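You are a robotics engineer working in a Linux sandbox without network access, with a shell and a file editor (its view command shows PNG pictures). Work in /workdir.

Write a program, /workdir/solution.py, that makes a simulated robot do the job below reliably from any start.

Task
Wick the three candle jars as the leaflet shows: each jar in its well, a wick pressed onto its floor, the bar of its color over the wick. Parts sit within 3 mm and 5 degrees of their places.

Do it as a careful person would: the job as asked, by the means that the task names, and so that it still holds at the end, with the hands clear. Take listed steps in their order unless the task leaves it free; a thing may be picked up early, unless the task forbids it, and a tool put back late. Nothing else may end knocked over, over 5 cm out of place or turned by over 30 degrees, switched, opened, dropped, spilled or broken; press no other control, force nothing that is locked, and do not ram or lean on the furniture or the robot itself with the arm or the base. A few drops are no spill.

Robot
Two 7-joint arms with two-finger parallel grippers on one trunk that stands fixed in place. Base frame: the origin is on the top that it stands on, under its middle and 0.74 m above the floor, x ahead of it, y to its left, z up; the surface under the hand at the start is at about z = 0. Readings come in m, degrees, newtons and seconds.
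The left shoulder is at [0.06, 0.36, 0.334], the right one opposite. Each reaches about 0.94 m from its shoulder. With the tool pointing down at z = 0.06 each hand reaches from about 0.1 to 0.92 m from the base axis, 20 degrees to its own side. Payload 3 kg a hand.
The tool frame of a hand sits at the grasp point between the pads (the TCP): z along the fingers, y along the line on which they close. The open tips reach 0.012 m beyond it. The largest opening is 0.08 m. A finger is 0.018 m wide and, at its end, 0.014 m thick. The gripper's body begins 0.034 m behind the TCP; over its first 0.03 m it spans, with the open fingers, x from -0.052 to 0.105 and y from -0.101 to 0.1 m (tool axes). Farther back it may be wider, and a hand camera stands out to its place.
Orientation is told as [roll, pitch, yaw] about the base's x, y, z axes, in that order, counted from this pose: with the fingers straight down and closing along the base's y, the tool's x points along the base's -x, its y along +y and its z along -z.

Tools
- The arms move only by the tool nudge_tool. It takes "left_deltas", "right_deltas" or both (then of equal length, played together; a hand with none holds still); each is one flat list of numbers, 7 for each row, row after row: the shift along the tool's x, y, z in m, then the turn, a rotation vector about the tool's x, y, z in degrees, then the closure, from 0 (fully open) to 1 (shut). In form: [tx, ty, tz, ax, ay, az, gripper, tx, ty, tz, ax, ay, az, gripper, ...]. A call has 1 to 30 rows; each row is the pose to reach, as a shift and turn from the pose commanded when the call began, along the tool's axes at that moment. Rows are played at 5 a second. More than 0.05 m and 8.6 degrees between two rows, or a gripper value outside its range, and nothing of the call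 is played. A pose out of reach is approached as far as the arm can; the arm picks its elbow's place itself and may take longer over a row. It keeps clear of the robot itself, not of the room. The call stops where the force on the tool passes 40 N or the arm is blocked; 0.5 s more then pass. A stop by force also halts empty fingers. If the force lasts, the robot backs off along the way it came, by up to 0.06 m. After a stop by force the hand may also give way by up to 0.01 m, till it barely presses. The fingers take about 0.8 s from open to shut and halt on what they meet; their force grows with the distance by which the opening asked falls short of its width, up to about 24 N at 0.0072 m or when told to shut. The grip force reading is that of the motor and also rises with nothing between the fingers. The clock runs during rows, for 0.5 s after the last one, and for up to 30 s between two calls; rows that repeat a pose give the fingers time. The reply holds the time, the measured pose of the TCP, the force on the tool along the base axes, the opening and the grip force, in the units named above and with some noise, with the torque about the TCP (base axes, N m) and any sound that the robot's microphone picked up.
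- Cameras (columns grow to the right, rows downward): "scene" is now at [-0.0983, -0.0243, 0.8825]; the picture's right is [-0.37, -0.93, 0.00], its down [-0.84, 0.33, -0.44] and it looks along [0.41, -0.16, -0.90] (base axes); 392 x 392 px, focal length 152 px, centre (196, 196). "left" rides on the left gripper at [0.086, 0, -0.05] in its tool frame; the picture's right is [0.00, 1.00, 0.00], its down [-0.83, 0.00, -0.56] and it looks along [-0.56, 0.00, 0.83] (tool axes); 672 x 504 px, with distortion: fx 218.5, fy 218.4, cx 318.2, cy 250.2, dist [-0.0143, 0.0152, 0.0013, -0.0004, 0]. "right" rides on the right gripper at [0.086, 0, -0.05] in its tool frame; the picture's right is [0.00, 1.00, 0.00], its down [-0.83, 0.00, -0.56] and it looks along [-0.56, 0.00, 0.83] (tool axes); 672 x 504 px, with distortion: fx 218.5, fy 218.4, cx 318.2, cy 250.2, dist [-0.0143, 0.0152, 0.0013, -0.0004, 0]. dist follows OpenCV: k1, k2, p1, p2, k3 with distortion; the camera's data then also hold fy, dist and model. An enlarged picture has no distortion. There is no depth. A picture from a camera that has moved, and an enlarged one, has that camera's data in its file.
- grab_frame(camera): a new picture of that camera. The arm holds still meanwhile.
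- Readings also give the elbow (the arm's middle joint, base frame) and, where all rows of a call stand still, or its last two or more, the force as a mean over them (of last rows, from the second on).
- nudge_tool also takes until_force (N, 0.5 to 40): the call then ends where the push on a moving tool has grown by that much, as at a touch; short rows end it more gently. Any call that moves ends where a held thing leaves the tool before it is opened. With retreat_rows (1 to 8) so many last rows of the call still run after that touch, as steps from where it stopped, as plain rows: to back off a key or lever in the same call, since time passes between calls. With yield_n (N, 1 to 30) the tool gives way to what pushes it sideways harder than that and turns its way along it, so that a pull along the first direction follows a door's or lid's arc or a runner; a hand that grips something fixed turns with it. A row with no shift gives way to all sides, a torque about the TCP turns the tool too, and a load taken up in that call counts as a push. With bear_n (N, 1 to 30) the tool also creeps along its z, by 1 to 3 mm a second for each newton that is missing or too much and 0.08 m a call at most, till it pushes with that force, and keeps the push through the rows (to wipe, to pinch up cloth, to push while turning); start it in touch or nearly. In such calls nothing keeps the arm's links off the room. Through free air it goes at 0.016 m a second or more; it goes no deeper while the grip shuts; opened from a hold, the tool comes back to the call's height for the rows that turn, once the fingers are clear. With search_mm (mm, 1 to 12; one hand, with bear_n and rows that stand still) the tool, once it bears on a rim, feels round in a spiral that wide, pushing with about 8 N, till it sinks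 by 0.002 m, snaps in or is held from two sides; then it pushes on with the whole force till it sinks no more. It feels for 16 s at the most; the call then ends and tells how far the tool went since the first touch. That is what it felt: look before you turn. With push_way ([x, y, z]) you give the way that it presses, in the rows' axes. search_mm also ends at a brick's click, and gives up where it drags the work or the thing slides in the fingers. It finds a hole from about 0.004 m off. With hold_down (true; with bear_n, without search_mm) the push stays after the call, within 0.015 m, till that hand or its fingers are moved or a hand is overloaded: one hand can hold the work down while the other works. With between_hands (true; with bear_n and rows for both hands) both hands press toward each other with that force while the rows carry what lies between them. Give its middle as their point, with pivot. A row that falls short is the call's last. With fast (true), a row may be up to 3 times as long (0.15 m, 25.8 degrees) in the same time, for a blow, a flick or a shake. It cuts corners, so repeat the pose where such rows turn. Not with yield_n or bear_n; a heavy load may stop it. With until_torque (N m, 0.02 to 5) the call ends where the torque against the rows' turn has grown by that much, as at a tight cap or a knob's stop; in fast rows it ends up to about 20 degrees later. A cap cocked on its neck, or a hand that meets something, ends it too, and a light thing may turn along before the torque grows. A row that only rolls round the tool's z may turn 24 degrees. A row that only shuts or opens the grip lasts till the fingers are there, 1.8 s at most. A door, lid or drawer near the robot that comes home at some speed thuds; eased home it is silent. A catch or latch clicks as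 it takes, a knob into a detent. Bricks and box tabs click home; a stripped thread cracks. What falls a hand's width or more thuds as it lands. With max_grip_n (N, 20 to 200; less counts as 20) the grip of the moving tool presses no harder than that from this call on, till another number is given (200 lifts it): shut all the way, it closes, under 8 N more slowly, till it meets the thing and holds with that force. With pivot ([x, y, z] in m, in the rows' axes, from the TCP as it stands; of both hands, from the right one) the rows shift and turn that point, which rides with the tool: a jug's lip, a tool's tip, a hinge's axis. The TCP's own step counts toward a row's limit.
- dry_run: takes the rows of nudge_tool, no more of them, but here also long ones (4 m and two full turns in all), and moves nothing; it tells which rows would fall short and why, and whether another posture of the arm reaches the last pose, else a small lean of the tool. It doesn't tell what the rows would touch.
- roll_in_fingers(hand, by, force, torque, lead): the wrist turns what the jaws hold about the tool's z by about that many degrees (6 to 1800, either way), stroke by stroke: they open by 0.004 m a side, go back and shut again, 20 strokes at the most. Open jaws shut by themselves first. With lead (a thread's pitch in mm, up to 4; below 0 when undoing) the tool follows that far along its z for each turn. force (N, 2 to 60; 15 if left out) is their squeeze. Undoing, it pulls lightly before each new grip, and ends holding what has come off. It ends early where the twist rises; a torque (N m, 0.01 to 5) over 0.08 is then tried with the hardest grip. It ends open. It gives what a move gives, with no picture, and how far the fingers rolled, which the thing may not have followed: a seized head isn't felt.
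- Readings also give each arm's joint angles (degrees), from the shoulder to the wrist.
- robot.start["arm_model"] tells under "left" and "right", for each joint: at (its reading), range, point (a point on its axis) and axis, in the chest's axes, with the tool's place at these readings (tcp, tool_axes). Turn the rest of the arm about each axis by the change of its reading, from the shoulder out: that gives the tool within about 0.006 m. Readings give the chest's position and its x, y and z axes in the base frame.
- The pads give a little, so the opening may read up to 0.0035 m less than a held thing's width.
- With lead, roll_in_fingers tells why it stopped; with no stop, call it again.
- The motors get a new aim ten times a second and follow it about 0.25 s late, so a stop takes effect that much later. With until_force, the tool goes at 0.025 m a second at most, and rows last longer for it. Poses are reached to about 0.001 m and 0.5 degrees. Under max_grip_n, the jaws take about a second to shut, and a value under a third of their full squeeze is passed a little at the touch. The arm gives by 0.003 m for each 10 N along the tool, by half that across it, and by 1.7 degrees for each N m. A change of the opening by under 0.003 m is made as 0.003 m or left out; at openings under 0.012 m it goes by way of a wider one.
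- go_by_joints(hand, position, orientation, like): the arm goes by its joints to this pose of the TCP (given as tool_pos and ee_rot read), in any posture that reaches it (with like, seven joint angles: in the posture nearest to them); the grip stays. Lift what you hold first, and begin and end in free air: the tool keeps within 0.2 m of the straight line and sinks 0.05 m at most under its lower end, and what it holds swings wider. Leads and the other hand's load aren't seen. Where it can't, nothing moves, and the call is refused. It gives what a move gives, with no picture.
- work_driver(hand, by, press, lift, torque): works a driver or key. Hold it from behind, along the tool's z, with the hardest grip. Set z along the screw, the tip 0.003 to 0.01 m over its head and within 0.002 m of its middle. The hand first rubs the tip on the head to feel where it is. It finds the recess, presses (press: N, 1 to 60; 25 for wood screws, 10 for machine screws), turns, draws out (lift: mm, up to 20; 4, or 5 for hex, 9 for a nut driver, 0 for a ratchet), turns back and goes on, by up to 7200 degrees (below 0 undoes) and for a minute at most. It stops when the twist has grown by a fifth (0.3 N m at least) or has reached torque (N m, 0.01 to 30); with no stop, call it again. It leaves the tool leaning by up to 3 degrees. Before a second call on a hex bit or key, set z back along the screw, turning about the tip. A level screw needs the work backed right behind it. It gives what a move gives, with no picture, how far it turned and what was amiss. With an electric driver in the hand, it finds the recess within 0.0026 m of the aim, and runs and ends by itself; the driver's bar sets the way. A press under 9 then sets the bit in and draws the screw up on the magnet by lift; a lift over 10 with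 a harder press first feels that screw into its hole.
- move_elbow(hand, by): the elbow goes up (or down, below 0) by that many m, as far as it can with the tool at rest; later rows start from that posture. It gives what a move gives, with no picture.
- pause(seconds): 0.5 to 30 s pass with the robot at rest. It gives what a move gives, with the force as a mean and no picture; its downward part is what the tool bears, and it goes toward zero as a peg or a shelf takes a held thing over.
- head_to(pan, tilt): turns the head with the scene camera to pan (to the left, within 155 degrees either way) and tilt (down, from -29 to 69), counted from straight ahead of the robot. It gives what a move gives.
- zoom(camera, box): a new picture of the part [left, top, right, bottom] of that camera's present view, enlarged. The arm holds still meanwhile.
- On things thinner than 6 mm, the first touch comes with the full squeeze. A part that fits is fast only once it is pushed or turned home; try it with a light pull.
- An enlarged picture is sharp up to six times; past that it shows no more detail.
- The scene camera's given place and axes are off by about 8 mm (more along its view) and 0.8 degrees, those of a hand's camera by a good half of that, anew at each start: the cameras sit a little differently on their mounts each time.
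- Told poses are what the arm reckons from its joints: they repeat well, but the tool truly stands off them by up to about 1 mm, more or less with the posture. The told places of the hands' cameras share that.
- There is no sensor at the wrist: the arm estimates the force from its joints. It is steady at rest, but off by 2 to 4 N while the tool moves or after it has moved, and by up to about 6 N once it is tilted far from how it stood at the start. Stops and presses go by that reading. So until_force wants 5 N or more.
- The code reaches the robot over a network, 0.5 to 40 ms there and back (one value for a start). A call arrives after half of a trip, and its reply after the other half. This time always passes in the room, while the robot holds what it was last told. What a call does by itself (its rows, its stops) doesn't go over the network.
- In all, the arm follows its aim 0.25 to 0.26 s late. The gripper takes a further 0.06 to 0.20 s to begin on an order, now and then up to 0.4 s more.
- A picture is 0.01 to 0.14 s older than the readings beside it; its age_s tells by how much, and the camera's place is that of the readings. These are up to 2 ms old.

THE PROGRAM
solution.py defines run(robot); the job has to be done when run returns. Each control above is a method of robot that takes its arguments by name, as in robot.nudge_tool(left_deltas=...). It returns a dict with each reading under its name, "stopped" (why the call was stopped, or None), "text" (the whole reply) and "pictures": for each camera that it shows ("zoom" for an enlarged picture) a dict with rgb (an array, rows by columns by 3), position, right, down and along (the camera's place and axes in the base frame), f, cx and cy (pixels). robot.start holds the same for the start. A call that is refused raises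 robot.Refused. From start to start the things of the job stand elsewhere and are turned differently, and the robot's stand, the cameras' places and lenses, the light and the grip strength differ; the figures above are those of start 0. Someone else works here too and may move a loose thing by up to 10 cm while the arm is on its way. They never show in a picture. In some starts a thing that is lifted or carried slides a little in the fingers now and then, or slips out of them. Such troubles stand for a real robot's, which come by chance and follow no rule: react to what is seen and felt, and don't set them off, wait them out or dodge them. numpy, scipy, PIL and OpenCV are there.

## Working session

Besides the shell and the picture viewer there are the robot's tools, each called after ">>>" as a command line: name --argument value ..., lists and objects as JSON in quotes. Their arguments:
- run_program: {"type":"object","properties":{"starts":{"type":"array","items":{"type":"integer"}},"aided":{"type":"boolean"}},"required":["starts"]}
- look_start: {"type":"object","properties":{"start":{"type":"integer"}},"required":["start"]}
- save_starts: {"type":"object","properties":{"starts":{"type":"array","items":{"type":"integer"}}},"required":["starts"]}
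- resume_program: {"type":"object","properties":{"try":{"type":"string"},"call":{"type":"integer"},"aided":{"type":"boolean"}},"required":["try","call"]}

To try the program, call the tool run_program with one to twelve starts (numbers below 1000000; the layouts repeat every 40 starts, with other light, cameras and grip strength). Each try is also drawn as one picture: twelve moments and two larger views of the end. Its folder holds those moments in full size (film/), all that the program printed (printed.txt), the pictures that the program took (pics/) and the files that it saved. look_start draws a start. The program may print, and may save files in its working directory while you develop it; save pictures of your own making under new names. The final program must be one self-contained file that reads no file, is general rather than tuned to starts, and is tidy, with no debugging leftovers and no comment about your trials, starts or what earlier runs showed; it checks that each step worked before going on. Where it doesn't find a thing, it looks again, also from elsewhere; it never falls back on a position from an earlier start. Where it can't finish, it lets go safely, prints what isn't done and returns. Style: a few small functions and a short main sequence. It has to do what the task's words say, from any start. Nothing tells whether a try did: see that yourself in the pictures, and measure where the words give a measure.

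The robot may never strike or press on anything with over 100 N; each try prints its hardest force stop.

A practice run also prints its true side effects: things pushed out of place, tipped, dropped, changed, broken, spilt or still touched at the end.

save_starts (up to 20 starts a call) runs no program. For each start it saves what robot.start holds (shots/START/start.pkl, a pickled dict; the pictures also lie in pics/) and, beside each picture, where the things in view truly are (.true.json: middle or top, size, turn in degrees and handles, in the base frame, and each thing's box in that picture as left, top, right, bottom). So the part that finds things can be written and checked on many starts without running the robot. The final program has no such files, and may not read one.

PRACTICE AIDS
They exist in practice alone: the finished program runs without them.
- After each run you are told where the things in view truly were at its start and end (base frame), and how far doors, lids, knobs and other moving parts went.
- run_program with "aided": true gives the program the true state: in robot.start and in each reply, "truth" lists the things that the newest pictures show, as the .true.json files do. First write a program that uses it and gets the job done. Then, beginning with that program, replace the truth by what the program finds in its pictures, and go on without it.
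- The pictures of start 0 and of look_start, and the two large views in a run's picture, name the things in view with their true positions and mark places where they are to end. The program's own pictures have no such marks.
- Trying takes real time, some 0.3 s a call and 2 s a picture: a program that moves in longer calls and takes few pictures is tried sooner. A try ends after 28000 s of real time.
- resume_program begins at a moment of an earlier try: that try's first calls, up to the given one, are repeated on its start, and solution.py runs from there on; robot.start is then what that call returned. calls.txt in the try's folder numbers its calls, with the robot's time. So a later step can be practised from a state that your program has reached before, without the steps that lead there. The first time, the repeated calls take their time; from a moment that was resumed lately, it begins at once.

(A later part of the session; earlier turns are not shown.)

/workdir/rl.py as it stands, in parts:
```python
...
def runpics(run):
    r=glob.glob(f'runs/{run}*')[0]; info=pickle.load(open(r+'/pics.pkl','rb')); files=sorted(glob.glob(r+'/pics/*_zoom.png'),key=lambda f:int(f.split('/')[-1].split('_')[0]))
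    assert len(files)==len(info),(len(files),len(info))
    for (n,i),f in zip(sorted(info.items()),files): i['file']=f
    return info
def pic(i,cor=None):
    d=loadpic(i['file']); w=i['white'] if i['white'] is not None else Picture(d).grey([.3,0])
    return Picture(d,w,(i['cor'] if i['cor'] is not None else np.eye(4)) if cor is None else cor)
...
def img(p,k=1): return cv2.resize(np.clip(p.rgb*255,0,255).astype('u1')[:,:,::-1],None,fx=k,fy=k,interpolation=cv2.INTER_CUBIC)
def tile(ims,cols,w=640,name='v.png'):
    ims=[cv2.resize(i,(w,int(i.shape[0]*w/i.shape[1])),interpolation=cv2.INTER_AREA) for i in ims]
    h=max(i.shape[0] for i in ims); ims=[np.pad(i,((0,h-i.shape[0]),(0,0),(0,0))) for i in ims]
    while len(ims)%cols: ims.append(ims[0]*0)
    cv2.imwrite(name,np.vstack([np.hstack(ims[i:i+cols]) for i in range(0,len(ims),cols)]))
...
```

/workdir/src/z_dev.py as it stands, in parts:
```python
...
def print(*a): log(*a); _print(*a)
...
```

```bash
cd /workdir && cat src/d_task.py
```

```text
# ---------------------------------------------------------------- the things

class Grasp:
    """A way to hold a part: the hand's turns and tilts, the TCP's place on it, and its width there."""

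    def __init__(self, turns, tilts, behind, height, width, spare=0.016):
        self.turns, self.variants = turns, grid(tilts, behind)
        self.height, self.width, self.opening = height, width, min(width + spare, FULLY_OPEN)

    def poses(self, at):
        """The hand's poses for a part at this pose, by variant and by turn."""
        return np.array([[shifted(at + [0, 0, self.height, turn, 0], behind) + [0, 0, 0, 0, tilt]
                          for turn in self.turns] for tilt, behind in self.variants])


class Thing:
    """A loose thing. A part has a seat in the tray, which it enters from `entry` above."""

    def __init__(self, kind, colour, shapes, footprint, grasps=(), seat=0.0, entry=0.0):
        self.kind, self.colour, self.name = kind, colour, f"{colour} {kind}"
        self.shape, self.detail = shapes
        self.footprint, self.grasps, self.seat, self.entry = footprint, grasps, seat, entry
        self.is_round = footprint[0] == 0
        self.pose, self.done = None, False

    def corners(self, margin):
        return self.shape.box(self.pose, margin)

    def reach(self, distance, angle):
        return [distance, distance, 0, 0 if self.is_round else angle, 0]


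def make_parts(colour):
    """The jar, the wick and the bar that belong together."""
    radius, height, _ = JARS[colour]
    length, wick_foot, bar_foot = 2 * radius + 0.013, WELL_FLOOR + JAR_FLOOR, WELL_FLOOR + height - BAR_FEET
    around, askew = range(0, 360, 15), [side + skew for side in (90, 270) for skew in (-30, -15, 15, 30)]
    low_tilts = (0, 15, *TILTS)
    bar_grasps = [Grasp((0, 180), TILTS, [0.004], 0.018, length, 0.012),
                  Grasp((0, 180), low_tilts, [0.002], 0.018, length, 0.012),
                  Grasp((90, 270), low_tilts, [0.004, -0.012, 0.02], 0.018, 0.02),
                  Grasp(askew, low_tilts, [0.004], 0.018, 0.02, 0.028)]
    return (Thing("jar", colour, jar_shapes(colour), (0, 0, radius),
                  [Grasp(around, (21, *TILTS), [0], height - 0.01, 2 * radius)], WELL_FLOOR, TRAY_TOP - WELL_FLOOR),
            Thing("wick", colour, (WICK, WICK), (0, 0, 0.005),
                  [Grasp(around, TILTS, [0], WICK_LENGTH - 0.01, 0.003)], wick_foot, height - JAR_FLOOR),
            Thing("bar", colour, bar_shapes(colour, length), (0.01, length / 2, 0),
                  bar_grasps, bar_foot, wick_foot + WICK_LENGTH - bar_foot))


class Bench:
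    """The working arm, and what is known of the table."""

    def __init__(self, robot):
        self.robot, self.arm, self.tray, self.leaflet = robot, None, None, None
        self.jars, self.wicks, self.bars = zip(*map(make_parts, JARS))
        self.parts = self.jars + self.wicks + self.bars
        self.holder = Thing("holder", "wick", HOLDER, (0.025, 0.085, 0))
        self.sightings = []
        self.held, self.grasp, self.hold, self.taken_from = None, None, None, None
        self.least_room = ENOUGH_ROOM

    def holds(self):
        """Whether the fingers stand as wide as the part that they took."""
        return bool(self.held) and -min(0.004, self.grasp.width / 2) < self.arm.width - self.grasp.width < 0.002

    def home(self, part):
        return shifted(raised(self.tray, part.seat), 0, JARS[part.colour][2])

    def filled(self):
        """The bench as it will be once the jars and wicks are set."""
        later = copy.copy(self)
        later.parts = [*map(copy.copy, self.jars + self.wicks), *self.bars]
        for part in later.parts[:-len(self.bars)]:
            part.pose, part.done = self.home(part), True
        return later

    def obstacles(self, without=()):
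        things = [thing for thing in [self.holder, *self.parts] if thing not in [*without, self.held]]
        found = [(thing.pose, *thing.footprint, thing.shape.height) for thing in things if thing.pose is not None]
        unseen = [(np.zeros(5), 1, 1, 0, 0.1)] if len(found) < len(things) else []
        leaflet = [(shifted(self.leaflet, foot) + [0, 0, -0.005, 0, lean], 0.012, 0.208, 0.005, length)
                   for foot, lean, length in ((0.012, 30, 0.31), (0.18, -9, 0.272))]
        return [*ROBOT, *leaflet, (self.tray, 0.044, 0.145, 0, TRAY_TOP), *found, *unseen]

    def merit(self, poses, opening, without=()):
        """The clearance at each pose, a little less where the arm is strained."""
        flat = poses.reshape(-1, 5)
        room = self.arm.room(flat, hand_points(opening), self.obstacles(without))
        return (np.minimum(room, 0.014) * self.arm.ease(flat)).reshape(poses.shape[:-1])

    def travel(self, goals, above=0.0):
        """Go `above` the first of these poses that a way leads to, and tell which it was."""
        points = hand_points(self.arm.opening)
        if self.held:
            points = np.vstack([points, apply(self.hold, box_faces(*self.held.shape.corners[[0, -1]].T))])
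        for goal in goals[:20]:
            way = self.arm.route(raised(goal, above), points, self.obstacles(), goal)
            if way is not None:
                if not self.arm.follow(way):
                    if self.held:
                        self.held.pose = pose_of(self.arm.at @ self.hold)
                    raise Trouble(f"the arm was held up on its way ({self.arm.stopped})")
                return goal
        raise NoRoom("the arm finds no clear way")

    def overlook(self, spot, height, turn=0):
        """Bring the hand's camera over a spot, with the hand turned from its bearing by about `turn`."""
        facing = np.array([*spot[:2], height, self.arm.polar(spot)[1] + turn, 0])
        choices = grid([0, 0.03, 0.07, 0.12], [0, -20, 20, -45, 45, -80, 80], TILTS[:2])
        poses = np.array([shifted(facing + [0, 0, up, aside, tilt], 0.04 + height / 3) for up, aside, tilt in choices])
        clear = self.arm.room(poses, hand_points(self.arm.opening), self.obstacles()) > 0.025
        self.travel(poses[clear][np.argsort(np.abs(choices[clear]) @ [600, 1, 3])])


# ---------------------------------------------------------------- finding

def choose_arm(bench):
    """Find tray and leaflet with the head's camera; take the arm at the tray and park the other."""
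    camera, area = Camera(bench.robot, "scene"), ((0.1, 0.7), (-0.5, 0.5))
    table = grid(*area, [0])
    for pan in (None, 0, -30, 30):
        if pan is not None:
            bench.robot.head_to(pan=pan, tilt=60)
        eye = camera.shoot().told
        bench.tray, score = camera.shoot(table, eye).search(TRAY, 0.08, range(0, 180, 6), area)
        if score > 0.35:
            break
    else:
        raise Trouble("the tray is not to be seen")
    side, other = ("left", "right") if bench.tray[1] > 0 else ("right", "left")
    bench.arm, idle = Arm(bench.robot, side), Arm(bench.robot, other)
    idle.go(np.r_[idle.pose[:2], 0.45, idle.pose[3:]])
    idle.go(np.array([0.33, 0.2 * idle.sign, 0.55, 0, 0]))
    bench.leaflet, score = camera.shoot(table, eye).leaflet()
    if score < 0.3:
        raise Trouble("the leaflet is not to be seen")


def sight_screws(bench, along, height, turn, doubt):
    """Look at the tray, whose place is known within `doubt`, and note where its screws show."""
    bench.overlook(shifted(bench.tray, 0, along), height, turn)
    picture = bench.arm.look(TRAY.box(bench.tray, doubt))
    tray, _ = picture.fit(TRAY, bench.tray, [doubt, doubt, 0, 150 * doubt, 0], 0.001)
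    for index, screw in enumerate(apply(frame(tray), SCREWS)):
        pose, score = picture.fit(SCREW, [*screw[:2], 0, 0, 0], [0.003, 0.003, 0, 0, 0], 0.0003)
        if score > 0.45:
            bench.sightings.append((picture, index, picture.pixels(np.r_[pose[:2], screw[2]])))


def calibrate(bench):
    """Work out how the hand's camera truly sits and where the tray is, from the sightings of its screws."""
    def unpack(values):
        return rigid(values[:3], Rotation.from_rotvec(values[3:6])), np.r_[values[6:8], 0, values[8], 0]

    def misses(values):
        correction, tray = unpack(values)
        screws = apply(frame(tray), SCREWS)
        return np.hstack([picture.pixels(screws[index], picture.told @ correction) - pixel
                          for picture, index, pixel in bench.sightings] + [values[:3] * 60, values[3:6] * 40])

    rough = least_squares(misses, np.r_[np.zeros(6), bench.tray[[0, 1, 3]]], x_scale="jac")
    result = least_squares(misses, rough.x, x_scale="jac", loss="soft_l1")
    if len(bench.sightings) < 7 or np.median(abs(result.fun)) > 1.5:
        raise Trouble("the tray's screws could not be measured")
    bench.arm.camera.correction, tray = unpack(result.x)
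    bench.leaflet[:2] += tray[:2] - bench.tray[:2]
    bench.tray = tray


def orient_tray(bench):
    """Turn the tray's pose so that the wells lie in the order of their sizes."""
    bench.overlook(bench.tray, 0.12)
    picture = bench.arm.look(TRAY.box(bench.tray, 0))
    fits = [picture.fit(WELLS, bench.tray + [0, 0, 0, turn, 0], [0.001, 0.001, 0, 0, 0]) for turn in (0, 180)]
    bench.tray[3] = max(fits, key=lambda fit: fit[1])[0][3]


def learn_table(bench):
    """Calibrate the hand's camera on the tray, and find all the parts."""
    for along, turn in ((0, -60), (0, 60), (-0.1, 0), (0.1, 0)):
        sight_screws(bench, along, 0.19, turn, 0.04)
    calibrate(bench)
    find(bench, bench.parts)
    for along in (-0.09, 0.09):
        sight_screws(bench, along, 0.08, 0, 0.004)
    calibrate(bench)
    orient_tray(bench)


def track(thing, picture):
    """Bring a thing's pose up to date with a picture; tell whether the picture shows it."""
    def confirm(pose, outline):
        if outline > 0.45:
            pose, detail = picture.fit(thing.detail, pose, thing.reach(0.003, 3))
            if (outline + detail) / 2 > (0.6 if thing.is_round else 0.71):
                thing.pose = pose
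                return True
        return False

    size, turns = 2 * max(thing.footprint[::2]), (0,) if thing.is_round else range(0, 180, 12)
    return (thing.pose is not None and confirm(*picture.fit(thing.shape, thing.pose, thing.reach(0.006, 5)))
            or confirm(*picture.search(thing.shape, size, turns)))


def track_wicks(bench, picture):
    """Share out the wicks that stand in the holder among those still to be set."""
    fits = [picture.fit(WICK, [*socket, 0, 0], [0.003, 0.003, 0, 0, 0])
            for socket in apply(frame(bench.holder.pose), SOCKETS)]
    standing = sorted([pose for pose, score in fits if score > 0.4], key=lambda pose: apart(pose, bench.tray))
    seen = [wick for wick in bench.wicks if not wick.done][:len(standing)]
    for wick, pose in zip(seen, standing):
        wick.pose = pose
    return seen


def survey(bench):
    """Take a wide picture, bring the loose things up to date with it, and list those it shows."""
    picture, seen = bench.arm.look(), []
    picture.hide(apply(frame(bench.leaflet), LEAFLET.outline[:, :3]))
    for thing in sorted([bench.holder, *bench.jars, *bench.bars], key=lambda thing: not thing.done):
        if not thing.done and track(thing, picture):
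            seen += track_wicks(bench, picture) if thing is bench.holder else [thing]
        if thing.pose is not None:
            picture.hide(thing.corners(0.002))
    return seen


def find(bench, parts):
    """Look over the table from one place after another, till each of these parts was seen."""
    arm, missing = bench.arm, set(parts)
    tour = arm.unpolar([[distance, -arm.sign * bearing, 0, 0, 0] for distance, bearing in LOOKOUTS])
    for spot in [part.pose for part in parts if part.pose is not None][:1] + list(tour):
        with contextlib.suppress(NoRoom):
            bench.overlook(spot, 0.22)
            missing -= set(survey(bench))
        if not missing:
            return
    raise Trouble("not found: " + ", ".join(part.name for part in missing))


# ---------------------------------------------------------------- handling

def company(bench, part):
    """The things that the hand may come close to when it sets this part down in the tray."""
    return [part] + [other for other in bench.parts if other.done and part.kind != "jar"]


def grips(bench, part, grasp, goal=None):
    """The poses to grip a part from, so that it can also be set down at the goal; best first, and the best merit."""
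    poses = grasp.poses(part.pose)
    merits = bench.merit(poses, grasp.opening, [part])
    if goal is not None:
        putting = bench.merit(grasp.poses(goal), grasp.opening, company(bench, part)).max(1, keepdims=True)
        merits = np.minimum(merits, putting) * 0.9 + np.maximum(merits, putting) * 0.1
    order = np.argsort(-merits.ravel())[:np.sum(merits > bench.least_room)]
    return poses.reshape(-1, 5)[order], merits.max()


def nearest(poses, pose):
    misses = poses.reshape(-1, 5) - pose
    misses[:, 3] = wrap(misses[:, 3])
    return pose + misses[np.argmin(abs(misses) @ [500, 500, 0, 1, 1])]


def approach(bench, part, grasp, goal):
    """Hover over a part until a fresh look agrees with the plan; give the pose to grip it from."""
    bench.arm.opening = grasp.opening
    for _ in range(3):
        grip = bench.travel(grips(bench, part, grasp, goal)[0], above=0.06)
        if part not in survey(bench):
            find(bench, [part])
            continue
        grip = nearest(grasp.poses(part.pose), grip)
        if apart(grip, bench.arm.pose) < 0.012 and bench.merit(grip, grasp.opening, [part]) > bench.least_room - 0.002:
            return grip
    raise Trouble(f"the {part.name} does not keep its place")


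def take(bench, part, grasp, goal=None):
    """Grip a part and lift it."""
    arm, grip = bench.arm, approach(bench, part, grasp, goal)
    if not (arm.go(raised(grip, 0.05)) and arm.go(grip, 0.01, until_force=7)):
        raise Trouble(f"the hand met something on its way down to the {part.name}")
    pose, score = arm.look(part.corners(0.008)).fit(part.detail, part.pose, part.reach(0.002, 3), 0.0003)
    if score < 0.55 or apart(pose, part.pose) > 0.004:
        raise Trouble(f"the {part.name} is not between the fingers")
    grip = nearest(grasp.poses(pose), grip)
    arm.settle(grip)
    arm.fingers(0)
    pose[3] = grip[3] + (0 if part.is_round else 90 * round((pose[3] - grip[3]) / 90))
    bench.held, bench.grasp, bench.taken_from, part.pose = part, grasp, pose, pose
    bench.hold = np.linalg.inv(arm.at) @ frame(pose)
    bench.hold[1, 3] = 0
    check_grip(bench)
    arm.go(raised(grip, 0.03), 0.015)
    check_grip(bench)


def check_grip(bench):
    bench.held.pose = pose_of(bench.arm.at @ bench.hold)
    if not bench.holds():
        raise Trouble(f"the {bench.held.name} is not in the fingers")


def check_hold(bench):
    """See how the held part sits in the fingers now."""
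    check_grip(bench)
    part, within = bench.held, bench.arm.at @ bench.hold
    slide, score = bench.arm.look(part.corners(0.012)).fit_held(part.detail, within, bench.grasp.height)
    if score < 0.5:
        raise Trouble(f"the {part.name} is not to be seen in the fingers")
    bench.hold = bench.hold @ frame(slide)


def holding_at(bench, goal, height=0.0):
    """The hand's pose that has the held part at a height over the goal."""
    return pose_of(frame(raised(goal, height)) @ np.linalg.inv(bench.hold))


def carry(bench, goal, height):
    """Bring the held part over its goal; give the pose that it is to have there."""
    goals = goal + grid([0], [0], [0], range(0, 360, 15 if bench.held.is_round else 180), [0])
    hands = np.array([holding_at(bench, pose) for pose in goals])
    merits = bench.merit(hands, bench.grasp.opening, company(bench, bench.held))
    hand = bench.travel(hands[np.argsort(-merits)[:np.sum(merits > bench.least_room - ENOUGH_ROOM)]], above=height)
    check_grip(bench)
    return goals[np.argmin(abs(hands - hand).sum(1))]


def touch_down(bench, goal):
    """Lower the held part till it is felt to stand; give its height over the goal."""
    arm = bench.arm
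    if arm.go(holding_at(bench, goal, 0.004), 0.004, until_force=7):
        arm.go(holding_at(bench, goal, -0.008), 0.0015, until_force=6)
    check_grip(bench)
    return bench.held.pose[2] - goal[2]


def press(arm):
    """Press a wick that touches the floor, until its tab is heard to take."""
    for force in (10, 15, 22):
        if "snap" not in arm.text:
            arm.go(raised(arm.pose, -0.008), 0.0015, until_force=force)
    return "snap" in arm.text


def seat(bench, goal):
    """Line the held part up with its seat and lower it in."""
    arm, part = bench.arm, bench.held
    close = 0.014 if part.kind == "wick" else part.entry + 0.005
    for _ in range(3):
        check_hold(bench)
        arm.go(holding_at(bench, goal, part.entry + 0.01))
        arm.go(holding_at(bench, goal, close), 0.01, until_force=6)
        check_hold(bench)
        arm.settle(holding_at(bench, goal, close))
        height = touch_down(bench, goal)
        if height < 0.012 and press(arm) if part.kind == "wick" else height < 0.004:
            return
        arm.go(holding_at(bench, goal, part.entry + 0.014))
    raise Trouble(f"the {part.name} does not go home")


def let_go(bench, rise):
    bench.arm.fingers(max(bench.arm.opening, bench.arm.width + 0.013) if bench.held else bench.arm.opening)
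    bench.held = None
    bench.arm.go(raised(bench.arm.pose, rise), 0.015)


def is_home(bench, part):
    """Whether a close picture shows the part within its tolerance."""
    home = bench.home(part)
    pose, score = bench.arm.look(part.shape.box(home, 0.01)).fit(part.detail, home, part.reach(0.002, 3), 0.0003)
    if score > 0.6 and apart(pose, home) < 0.003 and abs(pose[3] - home[3]) < 5:
        part.pose, part.done = pose, True
    return part.done


def set_part(bench, part):
    """Take a part, seat it in the tray and see that it is there."""
    home = bench.home(part)
    take(bench, part, part.grasps[0], home)
    seat(bench, carry(bench, home, part.entry + 0.016))
    let_go(bench, part.entry + 0.012 if part.kind == "bar" else 0.05)
    if not is_home(bench, part):
        raise Trouble(f"the {part.name} is not in its place")


def free_spots(bench, part):
    """Poses on the open table where the fingers can get at a part with ease, nearest first."""
    arm, later, grasp = bench.arm, bench.filled(), part.grasps[0]
    spots = arm.unpolar(grid(np.arange(0.3, 0.56, 0.035), np.arange(-30, 90, 6) * -arm.sign, [0], [-45, 0, 45], [0]))
    room = clearance(apply(frame(spots), box_faces(*part.shape.corners[[0, -1]].T)), bench.obstacles([part]))
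    for spot in sorted(spots[room > 0.035], key=lambda spot: apart(spot, part.pose)):
        if later.merit(grasp.poses(spot)[0], grasp.opening, [part]).max() > 0.011:
            yield spot


def put_down(bench, spots):
    """Stand the held part on the first of these spots that a way leads to."""
    part = bench.held
    for spot in itertools.islice(spots, 40):
        with contextlib.suppress(NoRoom):
            goal = carry(bench, spot, 0.03)
            touch_down(bench, goal)
            part.pose = goal
            return let_go(bench, 0.06)
    raise Trouble(f"there is no room to put the {part.name} down")


def lay_out(bench, bar):
    """Take a hemmed-in bar any way that there is room for, and lay it down in the open."""
    for grasp in sorted(bar.grasps[1:], key=lambda grasp: -grips(bench, bar, grasp)[1] / (1 + len(grasp.turns) / 50)):
        with contextlib.suppress(NoRoom):
            take(bench, bar, grasp)
            return put_down(bench, free_spots(bench, bar))
    raise NoRoom(f"there is no room to take the {bar.name}")


def recover(bench):
    """After a mishap: put back what is still in the fingers, and get the hand clear."""
    if bench.holds():
        try:
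            return put_down(bench, itertools.chain([bench.taken_from], free_spots(bench, bench.held)))
        except Trouble:
            if bench.holds():
                bench.arm.go(raised(bench.arm.pose, -0.2), 0.004, until_force=6)
    if bench.held:
        bench.held.pose = bench.held.pose * [1, 1, 0, 1, 0]
    let_go(bench, 0.06)


def free_hemmed_bars(bench):
    """Lay out the bars that could hardly be taken once the tray is filled."""
    for bar in bench.bars:
        now, later = (max(grips(state, bar, grasp)[1] for grasp in bar.grasps) for state in (bench, bench.filled()))
        if later < 0.007 and now > later + 0.001:
            try:
                lay_out(bench, bar)
            except Trouble:
                recover(bench)


def attempt(bench, part):
    """One try at a part; where the hand has no room for it, make room or ask for less."""
    try:
        set_part(bench, part)
        bench.least_room = ENOUGH_ROOM
    except NoRoom:
        recover(bench)
        with contextlib.suppress(NoRoom):
            if part.kind == "bar":
                return lay_out(bench, part)
        bench.least_room = max(bench.least_room - 0.002, -ENOUGH_ROOM)


def set_all(bench, parts):
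    """Bring each of these parts to its place, with fresh tries after a mishap."""
    def ease(part):
        return min(grips(bench, part, part.grasps[0], bench.home(part))[1], 0.007)

    for _ in range(16):
        waiting = [part for part in parts if not part.done]
        if not waiting:
            return
        part = max(waiting, key=ease) if parts is bench.jars else waiting[0]
        try:
            attempt(bench, part)
        except Trouble as trouble:
            print(f"Trying again: {trouble}.")
            recover(bench)
            if part.kind == "wick" or apart(part.pose, bench.home(part)) > 0.03 or not is_home(bench, part):
                find(bench, [part])
    raise Trouble("too many mishaps")


def run(robot):
    bench = Bench(robot)
    try:
        choose_arm(bench)
        learn_table(bench)
        free_hemmed_bars(bench)
        for parts in (bench.jars, bench.wicks, bench.bars):
            set_all(bench, parts)
        bench.overlook(bench.tray, 0.25)
        print("All three jars are wicked.")
    except (Trouble, robot.Refused) as trouble:
        print(f"Stopped: {trouble}. Not done:", ", ".join(part.name for part in bench.parts if not part.done))
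        if bench.arm:
            recover(bench)
```

```bash
cd /workdir && ls; ls runs | tail -30; cat rl.py; for s in 44 45 52; do echo == $s; cat runs/015_start$s/log.txt | cut -c1-250 | tail -32; done
```

```text
build.sh
data.py
devlib.py
drawl.py
exp.py
feas.py
final.py
fit_tray.py
kin.py
m_scene0.png
m_scene1.png
mont.py
pics
rec0.pkl
rec1.pkl
rl.py
runs
shots
slides.py
solution.py
src
start0
summ.py
summ.txt
t.py
t10.py
t11.py
t12.py
t13.py
t14.py
t15.py
t16.py
t17.py
t18.py
t19.py
t2.py
t20.py
t21.py
t3.py
t4.py
t5.py
t6.py
t7.py
t8.py
t9.py
trayall.py
trays.pkl
v.png
v1.png
009_start7
010_start7
011_start7
012_start2
013_start2
013_start7
014_start1
014_start10
014_start11
014_start12
014_start13
014_start3
014_start4
014_start5
014_start6
014_start7
014_start8
014_start9
015_start20
015_start23
015_start36
015_start43
015_start44
015_start45
015_start46
015_start49
015_start50
015_start51
015_start52
015_start53
import glob,pickle,json,re,numpy as np,cv2
from PIL import Image
from final import *
np.set_printoptions(precision=4,suppress=True,linewidth=200)
def loadpic(f):
    d=json.load(open(f[:-4]+'.json')); d={k:(np.array(v) if isinstance(v,list) else v) for k,v in d.items()}; d['rgb']=np.array(Image.open(f).convert('RGB')); return d
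def runpics(run):
    r=glob.glob(f'runs/{run}*')[0]; info=pickle.load(open(r+'/pics.pkl','rb')); files=sorted(glob.glob(r+'/pics/*_zoom.png'),key=lambda f:int(f.split('/')[-1].split('_')[0]))
    assert len(files)==len(info),(len(files),len(info))
    for (n,i),f in zip(sorted(info.items()),files): i['file']=f
    return info
def pic(i,cor=None):
    d=loadpic(i['file']); w=i['white'] if i['white'] is not None else Picture(d).grey([.3,0])
    return Picture(d,w,(i['cor'] if i['cor'] is not None else np.eye(4)) if cor is None else cor)
def drawp(p,shape,pose,im,col,k=1,within=np.eye(4),r=24):
    F=within@frame([pose]); eyes=apply(np.linalg.inv(F),p.eye[None,:3,3])[:,0]
    for q in p.pixels(apply(F,shape.silhouette(eyes)[0])[0]): cv2.circle(im,tuple(np.clip((q*k-.5)*16,-1e5,1e5).astype(int)),r,col,-1,cv2.LINE_AA,4)
def img(p,k=1): return cv2.resize(np.clip(p.rgb*255,0,255).astype('u1')[:,:,::-1],None,fx=k,fy=k,interpolation=cv2.INTER_CUBIC)
def tile(ims,cols,w=640,name='v.png'):
    ims=[cv2.resize(i,(w,int(i.shape[0]*w/i.shape[1])),interpolation=cv2.INTER_AREA) for i in ims]
    h=max(i.shape[0] for i in ims); ims=[np.pad(i,((0,h-i.shape[0]),(0,0),(0,0))) for i in ims]
    while len(ims)%cols: ims.append(ims[0]*0)
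    cv2.imwrite(name,np.vstack([np.hstack(ims[i:i+cols]) for i in range(0,len(ims),cols)]))
def truth(i,name): return [t for t in i['truth'] if t['name']==name]
== 44
[5 6s] tray (array([ 0.3193, -0.2986,  0.    , 45.375 ,  0.    ]), np.float32(0.53180915)) leaflet (array([ 0.51  , -0.1119,  0.    , 61.25  ,  0.    ]), np.float32(0.642417))
[18 23s] Stopped: the tray's screws could not be measured. Not done: orange jar, green jar, blue jar, orange wick, green wick, blue wick, orange bar, green bar, blue bar
[20 25s] end real 68 s, cpu 4 s
== 45
[335 356s] Trying again: the green jar does not keep its place.
[338 359s] NOT HOME green jar off mm [2.3 7.2 0.  0. ] score 0.78 e[ -5.3 -10.7 -24.5] TILT 12
[341 360s] survey [ 0.3166 -0.1352  0.2195] orange wick e[ 0.8 -1.5 -0.8] | green wick e[ 0.7 -1.8 -0.8] | orange jar e[-0.3 -0.4 -0.5] | green jar e[ -5.3 -10.7 -24.5] TILT 12 | blue jar e[ 0.2 -0.3 -0.5] | orange bar e[-0.2 -0.3 -0.5]y-0.8 | green 
[344 364s] survey [ 0.2311 -0.2086  0.1082] orange jar e[-0.1 -0.7 -0.5]
[347 368s] survey [ 0.3172 -0.1356  0.2202] orange wick e[ 0.7 -1.8 -0.7] | green wick e[ 0.8 -2.1 -0.7] | orange jar e[-0.3 -0.4 -0.5] | green jar e[ -5.2 -10.5 -24.5] TILT 12 | blue jar e[ 0.1 -0.5 -0.5] | orange bar e[-0.2 -0.5 -0.5]y-0.8 | green 
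[350 370s] survey [ 0.2306 -0.2088  0.1083] orange jar e[ 0.2 -0.4 -0.5]
[353 374s] survey [ 0.3181 -0.1346  0.2198] orange wick e[ 0.6 -1.6 -0.8] | green wick e[ 0.9 -2.  -0.8] | orange jar e[-0.3 -0.5 -0.5] | green jar e[ -5.6 -11.  -24.5] TILT 12 | blue jar e[ 0.1 -0.5 -0.5] | orange bar e[-0.3 -0.6 -0.5]y-0.5 | green 
[356 377s] survey [ 0.2301 -0.2094  0.1079] orange jar e[-0.  -0.8 -0.5]
[359 380s] survey [ 0.3179 -0.1359  0.22  ] orange wick e[ 0.8 -1.5 -0.8] | green wick e[ 0.5 -2.  -0.8] | orange jar e[-0.4 -0.4 -0.5] | green jar e[ -5.4 -10.4 -24.5] TILT 12 | blue jar e[ 0.1 -0.4 -0.5] | orange bar e[-0.3 -0.7 -0.5]y-0.6 | green 
[359 380s] Trying again: the green jar does not keep its place.
[362 383s] NOT HOME green jar off mm [2.6 7.3 0.  0. ] score 0.78 e[ -5.4 -10.4 -24.5] TILT 12
[365 385s] survey [ 0.3164 -0.1345  0.2199] orange wick e[ 0.8 -1.6 -0.8] | green wick e[ 0.8 -1.8 -0.8] | orange jar e[-0.  -0.6 -0.5] | green jar e[ -5.1 -10.9 -24.5] TILT 12 | blue jar e[ 0.4 -0.4 -0.5] | orange bar e[-0.1 -0.6 -0.5]y-0.7 | green 
[368 388s] survey [ 0.2306 -0.2094  0.1079] orange jar e[ 0.4 -0.6 -0.5]
[371 392s] survey [ 0.3177 -0.1355  0.2205] orange wick e[ 0.6 -1.5 -0.8] | green wick e[ 0.1 -1.3 -0.8] | orange jar e[-0.3 -0.5 -0.5] | green jar e[ -5.4 -10.4 -24.5] TILT 12 | blue jar e[ 0.1 -0.3 -0.5] | orange bar e[-0.4 -0.3 -0.5]y-0.7 | green 
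[374 395s] survey [ 0.231  -0.209   0.1077] orange jar e[ 0.1 -0.9 -0.5]
[377 398s] survey [ 0.3177 -0.1348  0.22  ] orange wick e[ 0.5 -1.3 -0.8] | green wick e[-0.2 -1.4 -0.8] | orange jar e[-0.3 -0.4 -0.5] | green jar e[ -8.8  -8.3 -24.5] TILT 12 | blue jar e[ 0.  -0.3 -0.5] | orange bar e[-0.4 -0.2 -0.5]y-0.5 | green 
[380 401s] survey [ 0.227  -0.2058  0.1084] orange jar e[ 0.1 -0.8 -0.5]
[383 405s] survey [ 0.3129 -0.1317  0.2198] orange wick e[ 0.7 -1.6 -0.8] | green wick e[ 0.5 -2.  -0.8] | orange jar e[-0.4 -0.5 -0.5] | green jar e[ -5.1 -10.8 -24.5] TILT 12 | blue jar e[-0.2 -0.5 -0.5] | orange bar e[-0.5 -0.6 -0.5]y-0.5 | green 
[383 405s] Trying again: the green jar does not keep its place.
[386 407s] NOT HOME green jar off mm [2.6 7.  0.  0. ] score 0.78 e[ -5.1 -10.8 -24.5] TILT 12
[389 409s] survey [ 0.317  -0.1349  0.2198] orange wick e[ 0.7 -1.3 -0.8] | green wick e[ 0.6 -1.7 -0.8] | orange jar e[-0.1 -0.7 -0.5] | green jar e[ -5.3 -10.8 -24.5] TILT 12 | blue jar e[ 0.  -0.4 -0.5] | orange bar e[-0.3 -0.3 -0.5]y-0.6 | green 
[392 413s] survey [ 0.2302 -0.2086  0.1085] orange jar e[-0.6 -0.7 -0.5]
[395 417s] survey [ 0.3182 -0.136   0.2199] orange wick e[ 0.6 -1.3 -0.8] | green wick e[ 0.5 -1.4 -0.8] | orange jar e[-0.4 -0.3 -0.5] | green jar e[ -5.5 -10.3 -24.5] TILT 12 | blue jar e[-0.1 -0.1 -0.5] | orange bar e[-0.4 -0.3 -0.5]y-0.5 | green 
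[398 420s] survey [ 0.2304 -0.2086  0.1079] orange jar e[-0.  -0.5 -0.5]
[401 423s] survey [ 0.3171 -0.1351  0.2197] orange wick e[ 1.2 -1.6 -0.8] | green wick e[ 0.4 -1.7 -0.8] | orange jar e[ 0.1 -0.5 -0.5] | green jar e[ -5.1 -10.8 -24.5] TILT 12 | blue jar e[ 0.4 -0.6 -0.5] | orange bar e[ 0.1 -0.4 -0.5]y-0.6 | green 
[404 426s] survey [ 0.2311 -0.2093  0.1086] orange jar e[ 0.2 -0.7 -0.5]
[407 430s] survey [ 0.318  -0.1359  0.2196] orange wick e[ 0.9 -1.6 -0.8] | green wick e[ 0.9 -1.7 -0.8] | orange jar e[-0.1 -0.5 -0.5] | green jar e[ -5.6 -10.8 -24.5] TILT 12 | blue jar e[ 0.2 -0.4 -0.5] | orange bar e[-0.3 -0.6 -0.5]y-0.7 | green 
[407 430s] Trying again: the green jar does not keep its place.
[410 432s] NOT HOME green jar off mm [2.4 7.4 0.  0. ] score 0.78 e[ -5.6 -10.8 -24.5] TILT 12
[413 434s] survey [ 0.3161 -0.1348  0.2199] orange wick e[ 0.6 -1.5 -0.8] | green wick e[ 0.5 -1.7 -0.8] | orange jar e[-0.3 -0.6 -0.5] | green jar e[ -5.4 -10.9 -24.5] TILT 12 | blue jar e[ 0.  -0.2 -0.5] | orange bar e[-0.3 -0.4 -0.5]y-0.6 | green 
[413 434s] Stopped: too many mishaps. Not done: orange jar, green jar, blue jar, orange wick, green wick, blue wick, orange bar, green bar, blue bar
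[415 437s] end real 870 s, cpu 137 s
== 52
[124 129s]   dry left hand would fall short: row 26 (row 26: the arm would meet the other arm; short by 0.026 m and 4.0 degrees; another posture of the arm reaches the last pose)
[125 129s]   dry left hand would fall short: row 24, 25, 26, 27, 28 (row 24: the arm would meet the other arm; short by 0.01 m and 1.0 degrees; another posture of the arm reaches the last pose)
[126 129s]   dry left hand would fall short: row 26 (row 26: the arm would meet the other arm; short by 0.026 m and 4.0 degrees; another posture of the arm reaches the last pose)
[127 129s]   dry left hand would fall short: row 24, 25, 26, 27, 28 (row 24: the arm would meet the other arm; short by 0.01 m and 1.0 degrees; another posture of the arm reaches the last pose)
[128 129s]   dry left hand would fall short: row 23, 24, 25, 26, 27, 28, 29, 30 (row 23: the arm would meet the other arm; short by 0.018 m and 4.0 degrees; another posture of the arm reaches the last pose)
[129 129s]   dry left hand would fall short: row 21, 22, 23, 24, 25, 26, 27, 28, 29, 30 (row 21: the arm would meet the other arm; short by 0.01 m and 2.0 degrees; another posture of the arm reaches the last pose)
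[130 129s]   dry left hand would fall short: row 23, 24, 25, 26, 27, 28, 29, 30 (row 23: the arm would meet the other arm; short by 0.018 m and 4.0 degrees; another posture of the arm reaches the last pose)
[131 129s]   dry left hand would fall short: row 21, 22, 23, 24, 25, 26, 27, 28, 29, 30 (row 21: the arm would meet the other arm; short by 0.01 m and 2.0 degrees; another posture of the arm reaches the last pose)
[132 129s]   dry left hand would fall short: row 25, 26, 27, 28, 29, 30 (row 25: the arm would meet the other arm; short by 0.018 m and 3.0 degrees; another posture of the arm reaches the last pose)
[133 129s]   dry left hand would fall short: row 24, 25, 26, 27, 28, 29, 30 (row 24: the arm would meet the other arm; short by 0.017 m and 3.0 degrees; another posture of the arm reaches the last pose)
[134 129s]   dry left hand would fall short: row 25, 26, 27, 28, 29, 30 (row 25: the arm would meet the other arm; short by 0.018 m and 3.0 degrees; another posture of the arm reaches the last pose)
[135 129s]   dry left hand would fall short: row 24, 25, 26, 27, 28, 29, 30 (row 24: the arm would meet the other arm; short by 0.017 m and 3.0 degrees; another posture of the arm reaches the last pose)
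[136 129s]   dry left hand would fall short: row 24, 25, 26, 27, 28, 29, 30 (row 24: the arm would meet the other arm; short by 0.028 m and 5.0 degrees; another posture of the arm reaches the last pose)
[137 129s]   dry left hand would fall short: row 23, 24, 25, 26, 27, 28, 29, 30 (row 23: the arm would meet the other arm; short by 0.017 m and 3.0 degrees; another posture of the arm reaches the last pose)
[138 129s]   dry left hand would fall short: row 24, 25, 26, 27, 28, 29, 30 (row 24: the arm would meet the other arm; short by 0.028 m and 5.0 degrees; another posture of the arm reaches the last pose)
[139 129s]   dry left hand would fall short: row 23, 24, 25, 26, 27, 28, 29, 30 (row 23: the arm would meet the other arm; short by 0.017 m and 3.0 degrees; another posture of the arm reaches the last pose)
[140 129s]   dry left hand would fall short: row 25, 26, 27, 28, 29, 30 (row 25: the arm would meet the other arm; short by 0.016 m and 2.0 degrees; another posture of the arm reaches the last pose)
[141 129s]   dry left hand would fall short: row 24, 25, 26, 27, 28 (row 24: the arm would meet the other arm; short by 0.026 m and 4.0 degrees; another posture of the arm reaches the last pose)
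[142 129s]   dry left hand would fall short: row 25, 26, 27, 28, 29, 30 (row 25: the arm would meet the other arm; short by 0.016 m and 2.0 degrees; another posture of the arm reaches the last pose)
[143 129s]   dry left hand would fall short: row 24, 25, 26, 27, 28 (row 24: the arm would meet the other arm; short by 0.026 m and 4.0 degrees; another posture of the arm reaches the last pose)
[144 129s]   dry left hand would fall short: row 24, 25, 26, 27, 28, 29, 30 (row 24: the arm would meet the other arm; short by 0.019 m and 4.0 degrees; another posture of the arm reaches the last pose)
[145 129s]   dry left hand would fall short: row 23, 24, 25, 26, 27, 28, 29, 30 (row 23: the arm would meet the other arm; short by 0.036 m and 7.0 degrees; another posture of the arm reaches the last pose)
[146 129s]   dry left hand would fall short: row 24, 25, 26, 27, 28, 29, 30 (row 24: the arm would meet the other arm; short by 0.019 m and 4.0 degrees; another posture of the arm reaches the last pose)
[147 129s]   dry left hand would fall short: row 23, 24, 25, 26, 27, 28, 29, 30 (row 23: the arm would meet the other arm; short by 0.036 m and 7.0 degrees; another posture of the arm reaches the last pose)
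[148 129s]   dry left hand would fall short: row 26, 27, 28 (row 26: the arm would meet the other arm; short by 0.026 m and 4.0 degrees; no clear posture reaches the last pose from here; it does with the tool turned b
[149 129s]   dry left hand would fall short: row 25, 26, 27, 28, 29 (row 25: the arm would meet the other arm; short by 0.01 m and 1.0 degrees; no clear posture reaches the last pose from here; it does with the tool t
[150 129s]   dry left hand would fall short: row 26, 27, 28 (row 26: the arm would meet the other arm; short by 0.026 m and 4.0 degrees; no clear posture reaches the last pose from here; it does with the tool turned b
[151 129s]   dry left hand would fall short: row 25, 26, 27, 28, 29 (row 25: the arm would meet the other arm; short by 0.01 m and 1.0 degrees; no clear posture reaches the last pose from here; it does with the tool t
[155 164s] survey [ 0.3061 -0.0834  0.2502] orange wick e[-0.5  1.8 -0.8] | green wick e[-1.   1.3 -0.8] | blue wick e[-1.4  0.9 -0.8] | orange bar e[ 0.3  0.3 -0.5]y0.6 | green bar e[ 0.2  0.7 -0.5]y1.1 | blue bar e[-0.   0.2 -0.5]y0.4
[158 172s] survey [0.0902 0.1165 0.2196] orange bar e[ 0.5  0.2 -0.5]y1.3 | green bar e[ 0.5  0.9 -0.5]y0.5
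[158 172s] Stopped: not found: blue jar. Not done: blue jar, orange wick, green wick, blue wick, orange bar, green bar, blue bar
[160 175s] end real 443 s, cpu 58 s
```

View /workdir/start0/pics/000_scene.png

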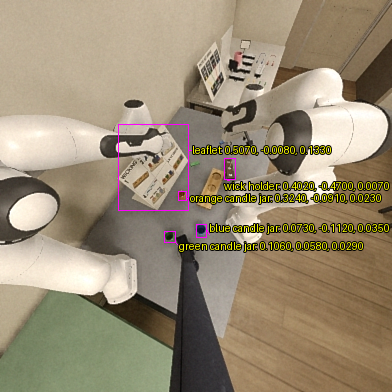

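```bash
cd /workdir && for r in 014_start8 015_start20 015_start36 015_start45 015_start52; do echo == $r; grep -n -B5 -A4 "left the tool" runs/$r/log.txt | grep -v "dry" | cut -c1-230 | head -24; done; ls runs/015_start45; head -30 runs/015_start45/calls.txt
```

```text
== 014_start8
== 015_start20
18-[60 67s] HOME orange jar off mm [-0.3 -0.4  0.   0. ] score 0.87 e[ 0.1 -0.4 -0.5]
19-[63 71s] survey [ 0.3985 -0.1503  0.108 ] orange wick e[ 0.7 -0.7 -0.8] | green wick e[-0.1  0.4 -0.8] | green jar e[ 0.3 -0.6 -0.5]
20-[66 74s] survey [ 0.3068 -0.1292  0.1079] orange wick e[-0.  -0.3 -0.7] | green jar e[-0.1 -0.6 -0.5]
21-[66 74s] grip green jar [ 0.3059 -0.1296  0.048  45.     30.    ] polar [ 0.337  43.1359  0.048   1.8641 30.    ] merit 0.013999513525783155
22-[73 82s] taken green jar [ 0.305  -0.1304  0.0301 45.     -0.    ] score 0.76 e[-1.  -1.4 29.6] w 0.0508 hold [  0.0237   0.      -0.0415  -0.     -30.1   ]
23:[75 84s]   nudge {} [0.2744, -0.1755, 0.0862] [0.2, 29.8, 33.0] w 0.0067 F [1.2, -1.1, -1.1] [] the held thing left the tool; the comman
24:[75 84s] Trying again: the arm was held up on its way (stopped in row 5 (right hand): the held thing left the tool; the commanded pose is now the measured one).
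25-[80 88s] survey [ 0.3604 -0.1023  0.2201] orange wick e[ 0.9 -0.9 -0.8] | green wick e[ 0.9 -0.3 -0.8] | blue wick e[ 0.6 -0.4 -0.8] | green jar e[-0.4  0.5 -0.5] | blue jar e[-0.6 -1.1 -0.5] | orange bar e[-1.1  0.8 -0.5]y-0.0
26-[83 92s] survey [ 0.3253 -0.1206  0.1082] orange wick e[-0.4 -0.2 -0.8] | green jar e[-0.6 -0.1 -0.5]
27-[83 92s] grip green jar [ 0.3254 -0.1211  0.048  45.     30.    ] polar [ 0.3571 41.9943  0.048   3.0057 30.    ] merit 0.013998735316320446
28-[89 99s] taken green jar [ 0.3248 -0.1213  0.0298 45.0003  0.2998] score 0.78 e[-1.1 -0.2 29.3] w 0.0508 hold [  0.0234   0.      -0.0417  -0.0868 -29.8006]
== 015_start36
== 015_start45
6-[33 43s] calib [ 0.0004 -0.0001  0.0005] [-0.3826 -0.0668 -0.0723] tray [ 0.2345 -0.218   0.     45.026   0.    ] leaflet [ 0.4106 -0.0575  0.     52.625   0.    ] res mm [0.3 0.4 0.3 0.2 0.3 0.4 0.2 0.3 0.3 0.3 0.1 0.4 0.3 0.1 
7-[36 45s] tray [  0.2345  -0.218    0.     225.026    0.    ]
8-[39 49s] survey [0.1599 0.0215 0.1084] green jar e[-0.6 -0.2 -0.5]
9-[39 49s] grip green jar [ 0.1594  0.0218  0.048  60.     30.    ] polar [  0.3946  75.4049   0.048  -15.4049  30.    ] merit 0.01396685515004801
10-[45 58s] taken green jar [ 0.1591  0.0206  0.0302 60.      0.    ] score 0.79 e[-0.9 -1.4 29.7] w 0.0499 hold [  0.0233   0.      -0.0417  -0.2606 -29.6997]
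11:[47 60s]   nudge {} [0.2292, -0.2129, 0.1027] [0.8, 29.6, 46.0] w 0.0142 F [-0.8, 0.7, 1.1] [] the held thing left the tool; the comman
12:[47 60s] Trying again: the arm was held up on its way (stopped in row 11 (right hand): the held thing left the tool; the commanded pose is now the measured one).
13-[50 63s] NOT HOME green jar off mm [-2.1  1.   0.   0. ] score 0.54 e[ -8.5 -13.8 -24.5] TILT 12
14-[53 65s] survey [ 0.3148 -0.139   0.2195] orange wick e[ 0.9 -1.7 -0.8] | green wick e[ 0.6 -2.1 -0.8] | blue wick e[ 0.8 -2.  -0.8] | orange jar e[-0.2 -0.6 -0.5] | green jar e[ -5.1 -10.8 -24.5] TILT 12 | blue jar e[ 0.2 -0.7
15-[56 68s] survey [ 0.2313 -0.2093  0.108 ] orange jar e[-0.1 -0.8 -0.5]
16-[59 72s] survey [ 0.3182 -0.1354  0.22  ] orange wick e[ 0.7 -1.7 -0.8] | green wick e[ 1.  -2.  -0.8] | orange jar e[-0.2 -0.6 -0.5] | green jar e[ -5.3 -10.5 -24.5] TILT 12 | blue jar e[ 0.  -0.6 -0.5] | orange bar e[-0.3 -0.
== 015_start52
21-[72 83s] seated, off mm [0.4 0.1 0.6]
22-[75 86s] HOME green jar off mm [0.3 0.  0.  0. ] score 0.91 e[-0.3  0.6 -0.5]
23-[78 89s] survey [0.4035 0.4434 0.1198] blue jar e[-0.   0.6 -0.5] | blue bar e[-0.5  0.9 -0.5]y0.5
24-[78 89s] grip blue jar [ 0.403   0.4436  0.06   15.     30.    ] polar [ 0.353  13.6923  0.06    1.3077 30.    ] merit 0.013999760581540193
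25-[84 97s] taken blue jar [ 0.4027  0.4428  0.03   14.9502  0.2996] score 0.89 e[-0.2 -0.1 29.5] w 0.0568 hold [  0.0299   0.      -0.0521  -0.2603 -29.8001]
26:[86 98s]   nudge {} [0.426, 0.3813, 0.1404] [-0.1, 29.8, 2.3] w 0.0467 F [-0.8, 1.6, -0.4] [] the held thing left the tool; the comman
27:[86 98s] Trying again: the arm was held up on its way (stopped in row 5 (left hand): the held thing left the tool; the commanded pose is now the measured one).
28-[91 103s] survey [0.5395 0.3879 0.2198] orange bar e[-0.2  0.5 -0.5]y-0.2 | blue bar e[-0.3  0.8 -0.5]y0.4
29-[95 110s] survey [ 0.157  -0.0006  0.2205] orange wick e[ 0.8  1.1 -0.8] | green wick e[ 0.2  0.5 -0.8] | blue wick e[-0.5  0.2 -0.8] | orange bar e[ 0.3  0.5 -0.5]y1.0 | green bar e[ 0.4  1.2 -0.5]y0.9 | blue bar e[-0.3  0.5 -
30-[98 114s] survey [0.4489 0.2189 0.2202] orange wick e[-1.7  0.1 -0.8] | green wick e[-2.4 -0.2 -0.8] | orange bar e[-0.   0.8 -0.5]y0.2 | blue bar e[-0.3  0.8 -0.5]y0.5
31-[101 118s] survey [0.644  0.4637 0.2192] blue bar e[-0.4  0.8 -0.5]y0.5
calls.txt
film
film.png
log.txt
pics
pics.pkl
printed.txt
solution.py
1 0.1 s zoom
2 0.1 s zoom
3 2.4 s nudge_tool
4 5.1 s nudge_tool
5 5.1 s zoom
6 6.7 s dry_run
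7 10.0 s nudge_tool
8 10.0 s zoom
9 10.2 s dry_run
10 12.9 s nudge_tool
11 15.6 s nudge_tool
12 15.6 s zoom
13 15.8 s dry_run
14 19.6 s nudge_tool
15 19.6 s zoom
16 19.9 s dry_run
17 23.0 s nudge_tool
18 23.0 s zoom
19 23.3 s dry_run
20 24.8 s nudge_tool
21 24.8 s zoom
22 26.8 s dry_run
23 30.5 s nudge_tool
24 30.5 s zoom
25 31.9 s dry_run
26 35.2 s nudge_tool
27 35.2 s zoom
28 36.2 s dry_run
29 39.9 s nudge_tool
30 39.9 s zoomgrep: runs/014_start8/log.txt: No such file or directory
```

```bash
cd /workdir && cat > t22.py <<'E'
from rl import *
I=runpics('015_start44')
print([ (k,v['file'].split('/')[-1]) for k,v in I.items()])
tile([img(pic(i)) for k,i in I.items()],4,480)
for k,i in I.items(): print(k,[(t['name'],t['centre'],t['yaw']) for t in i['truth'] if 'tray' in t['name'] or 'leaf' in t['name']])
E
python3 t22.py
```

```text
[(1, '001_zoom.png'), (2, '002_zoom.png'), (5, '006_zoom.png'), (8, '009_zoom.png'), (12, '014_zoom.png'), (15, '018_zoom.png'), (18, '021_zoom.png')]
1 [('leaflet', [0.552, -0.02, 0.133], -29.0)]
2 [('leaflet', [0.552, -0.02, 0.133], -29.0)]
5 []
8 [('leaflet', [0.552, -0.02, 0.133], -29.0)]
12 [('leaflet', [0.552, -0.02, 0.133], -29.0)]
15 [('leaflet', [0.552, -0.02, 0.133], -29.0)]
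18 [('leaflet', [0.552, -0.02, 0.133], -29.0)]
```

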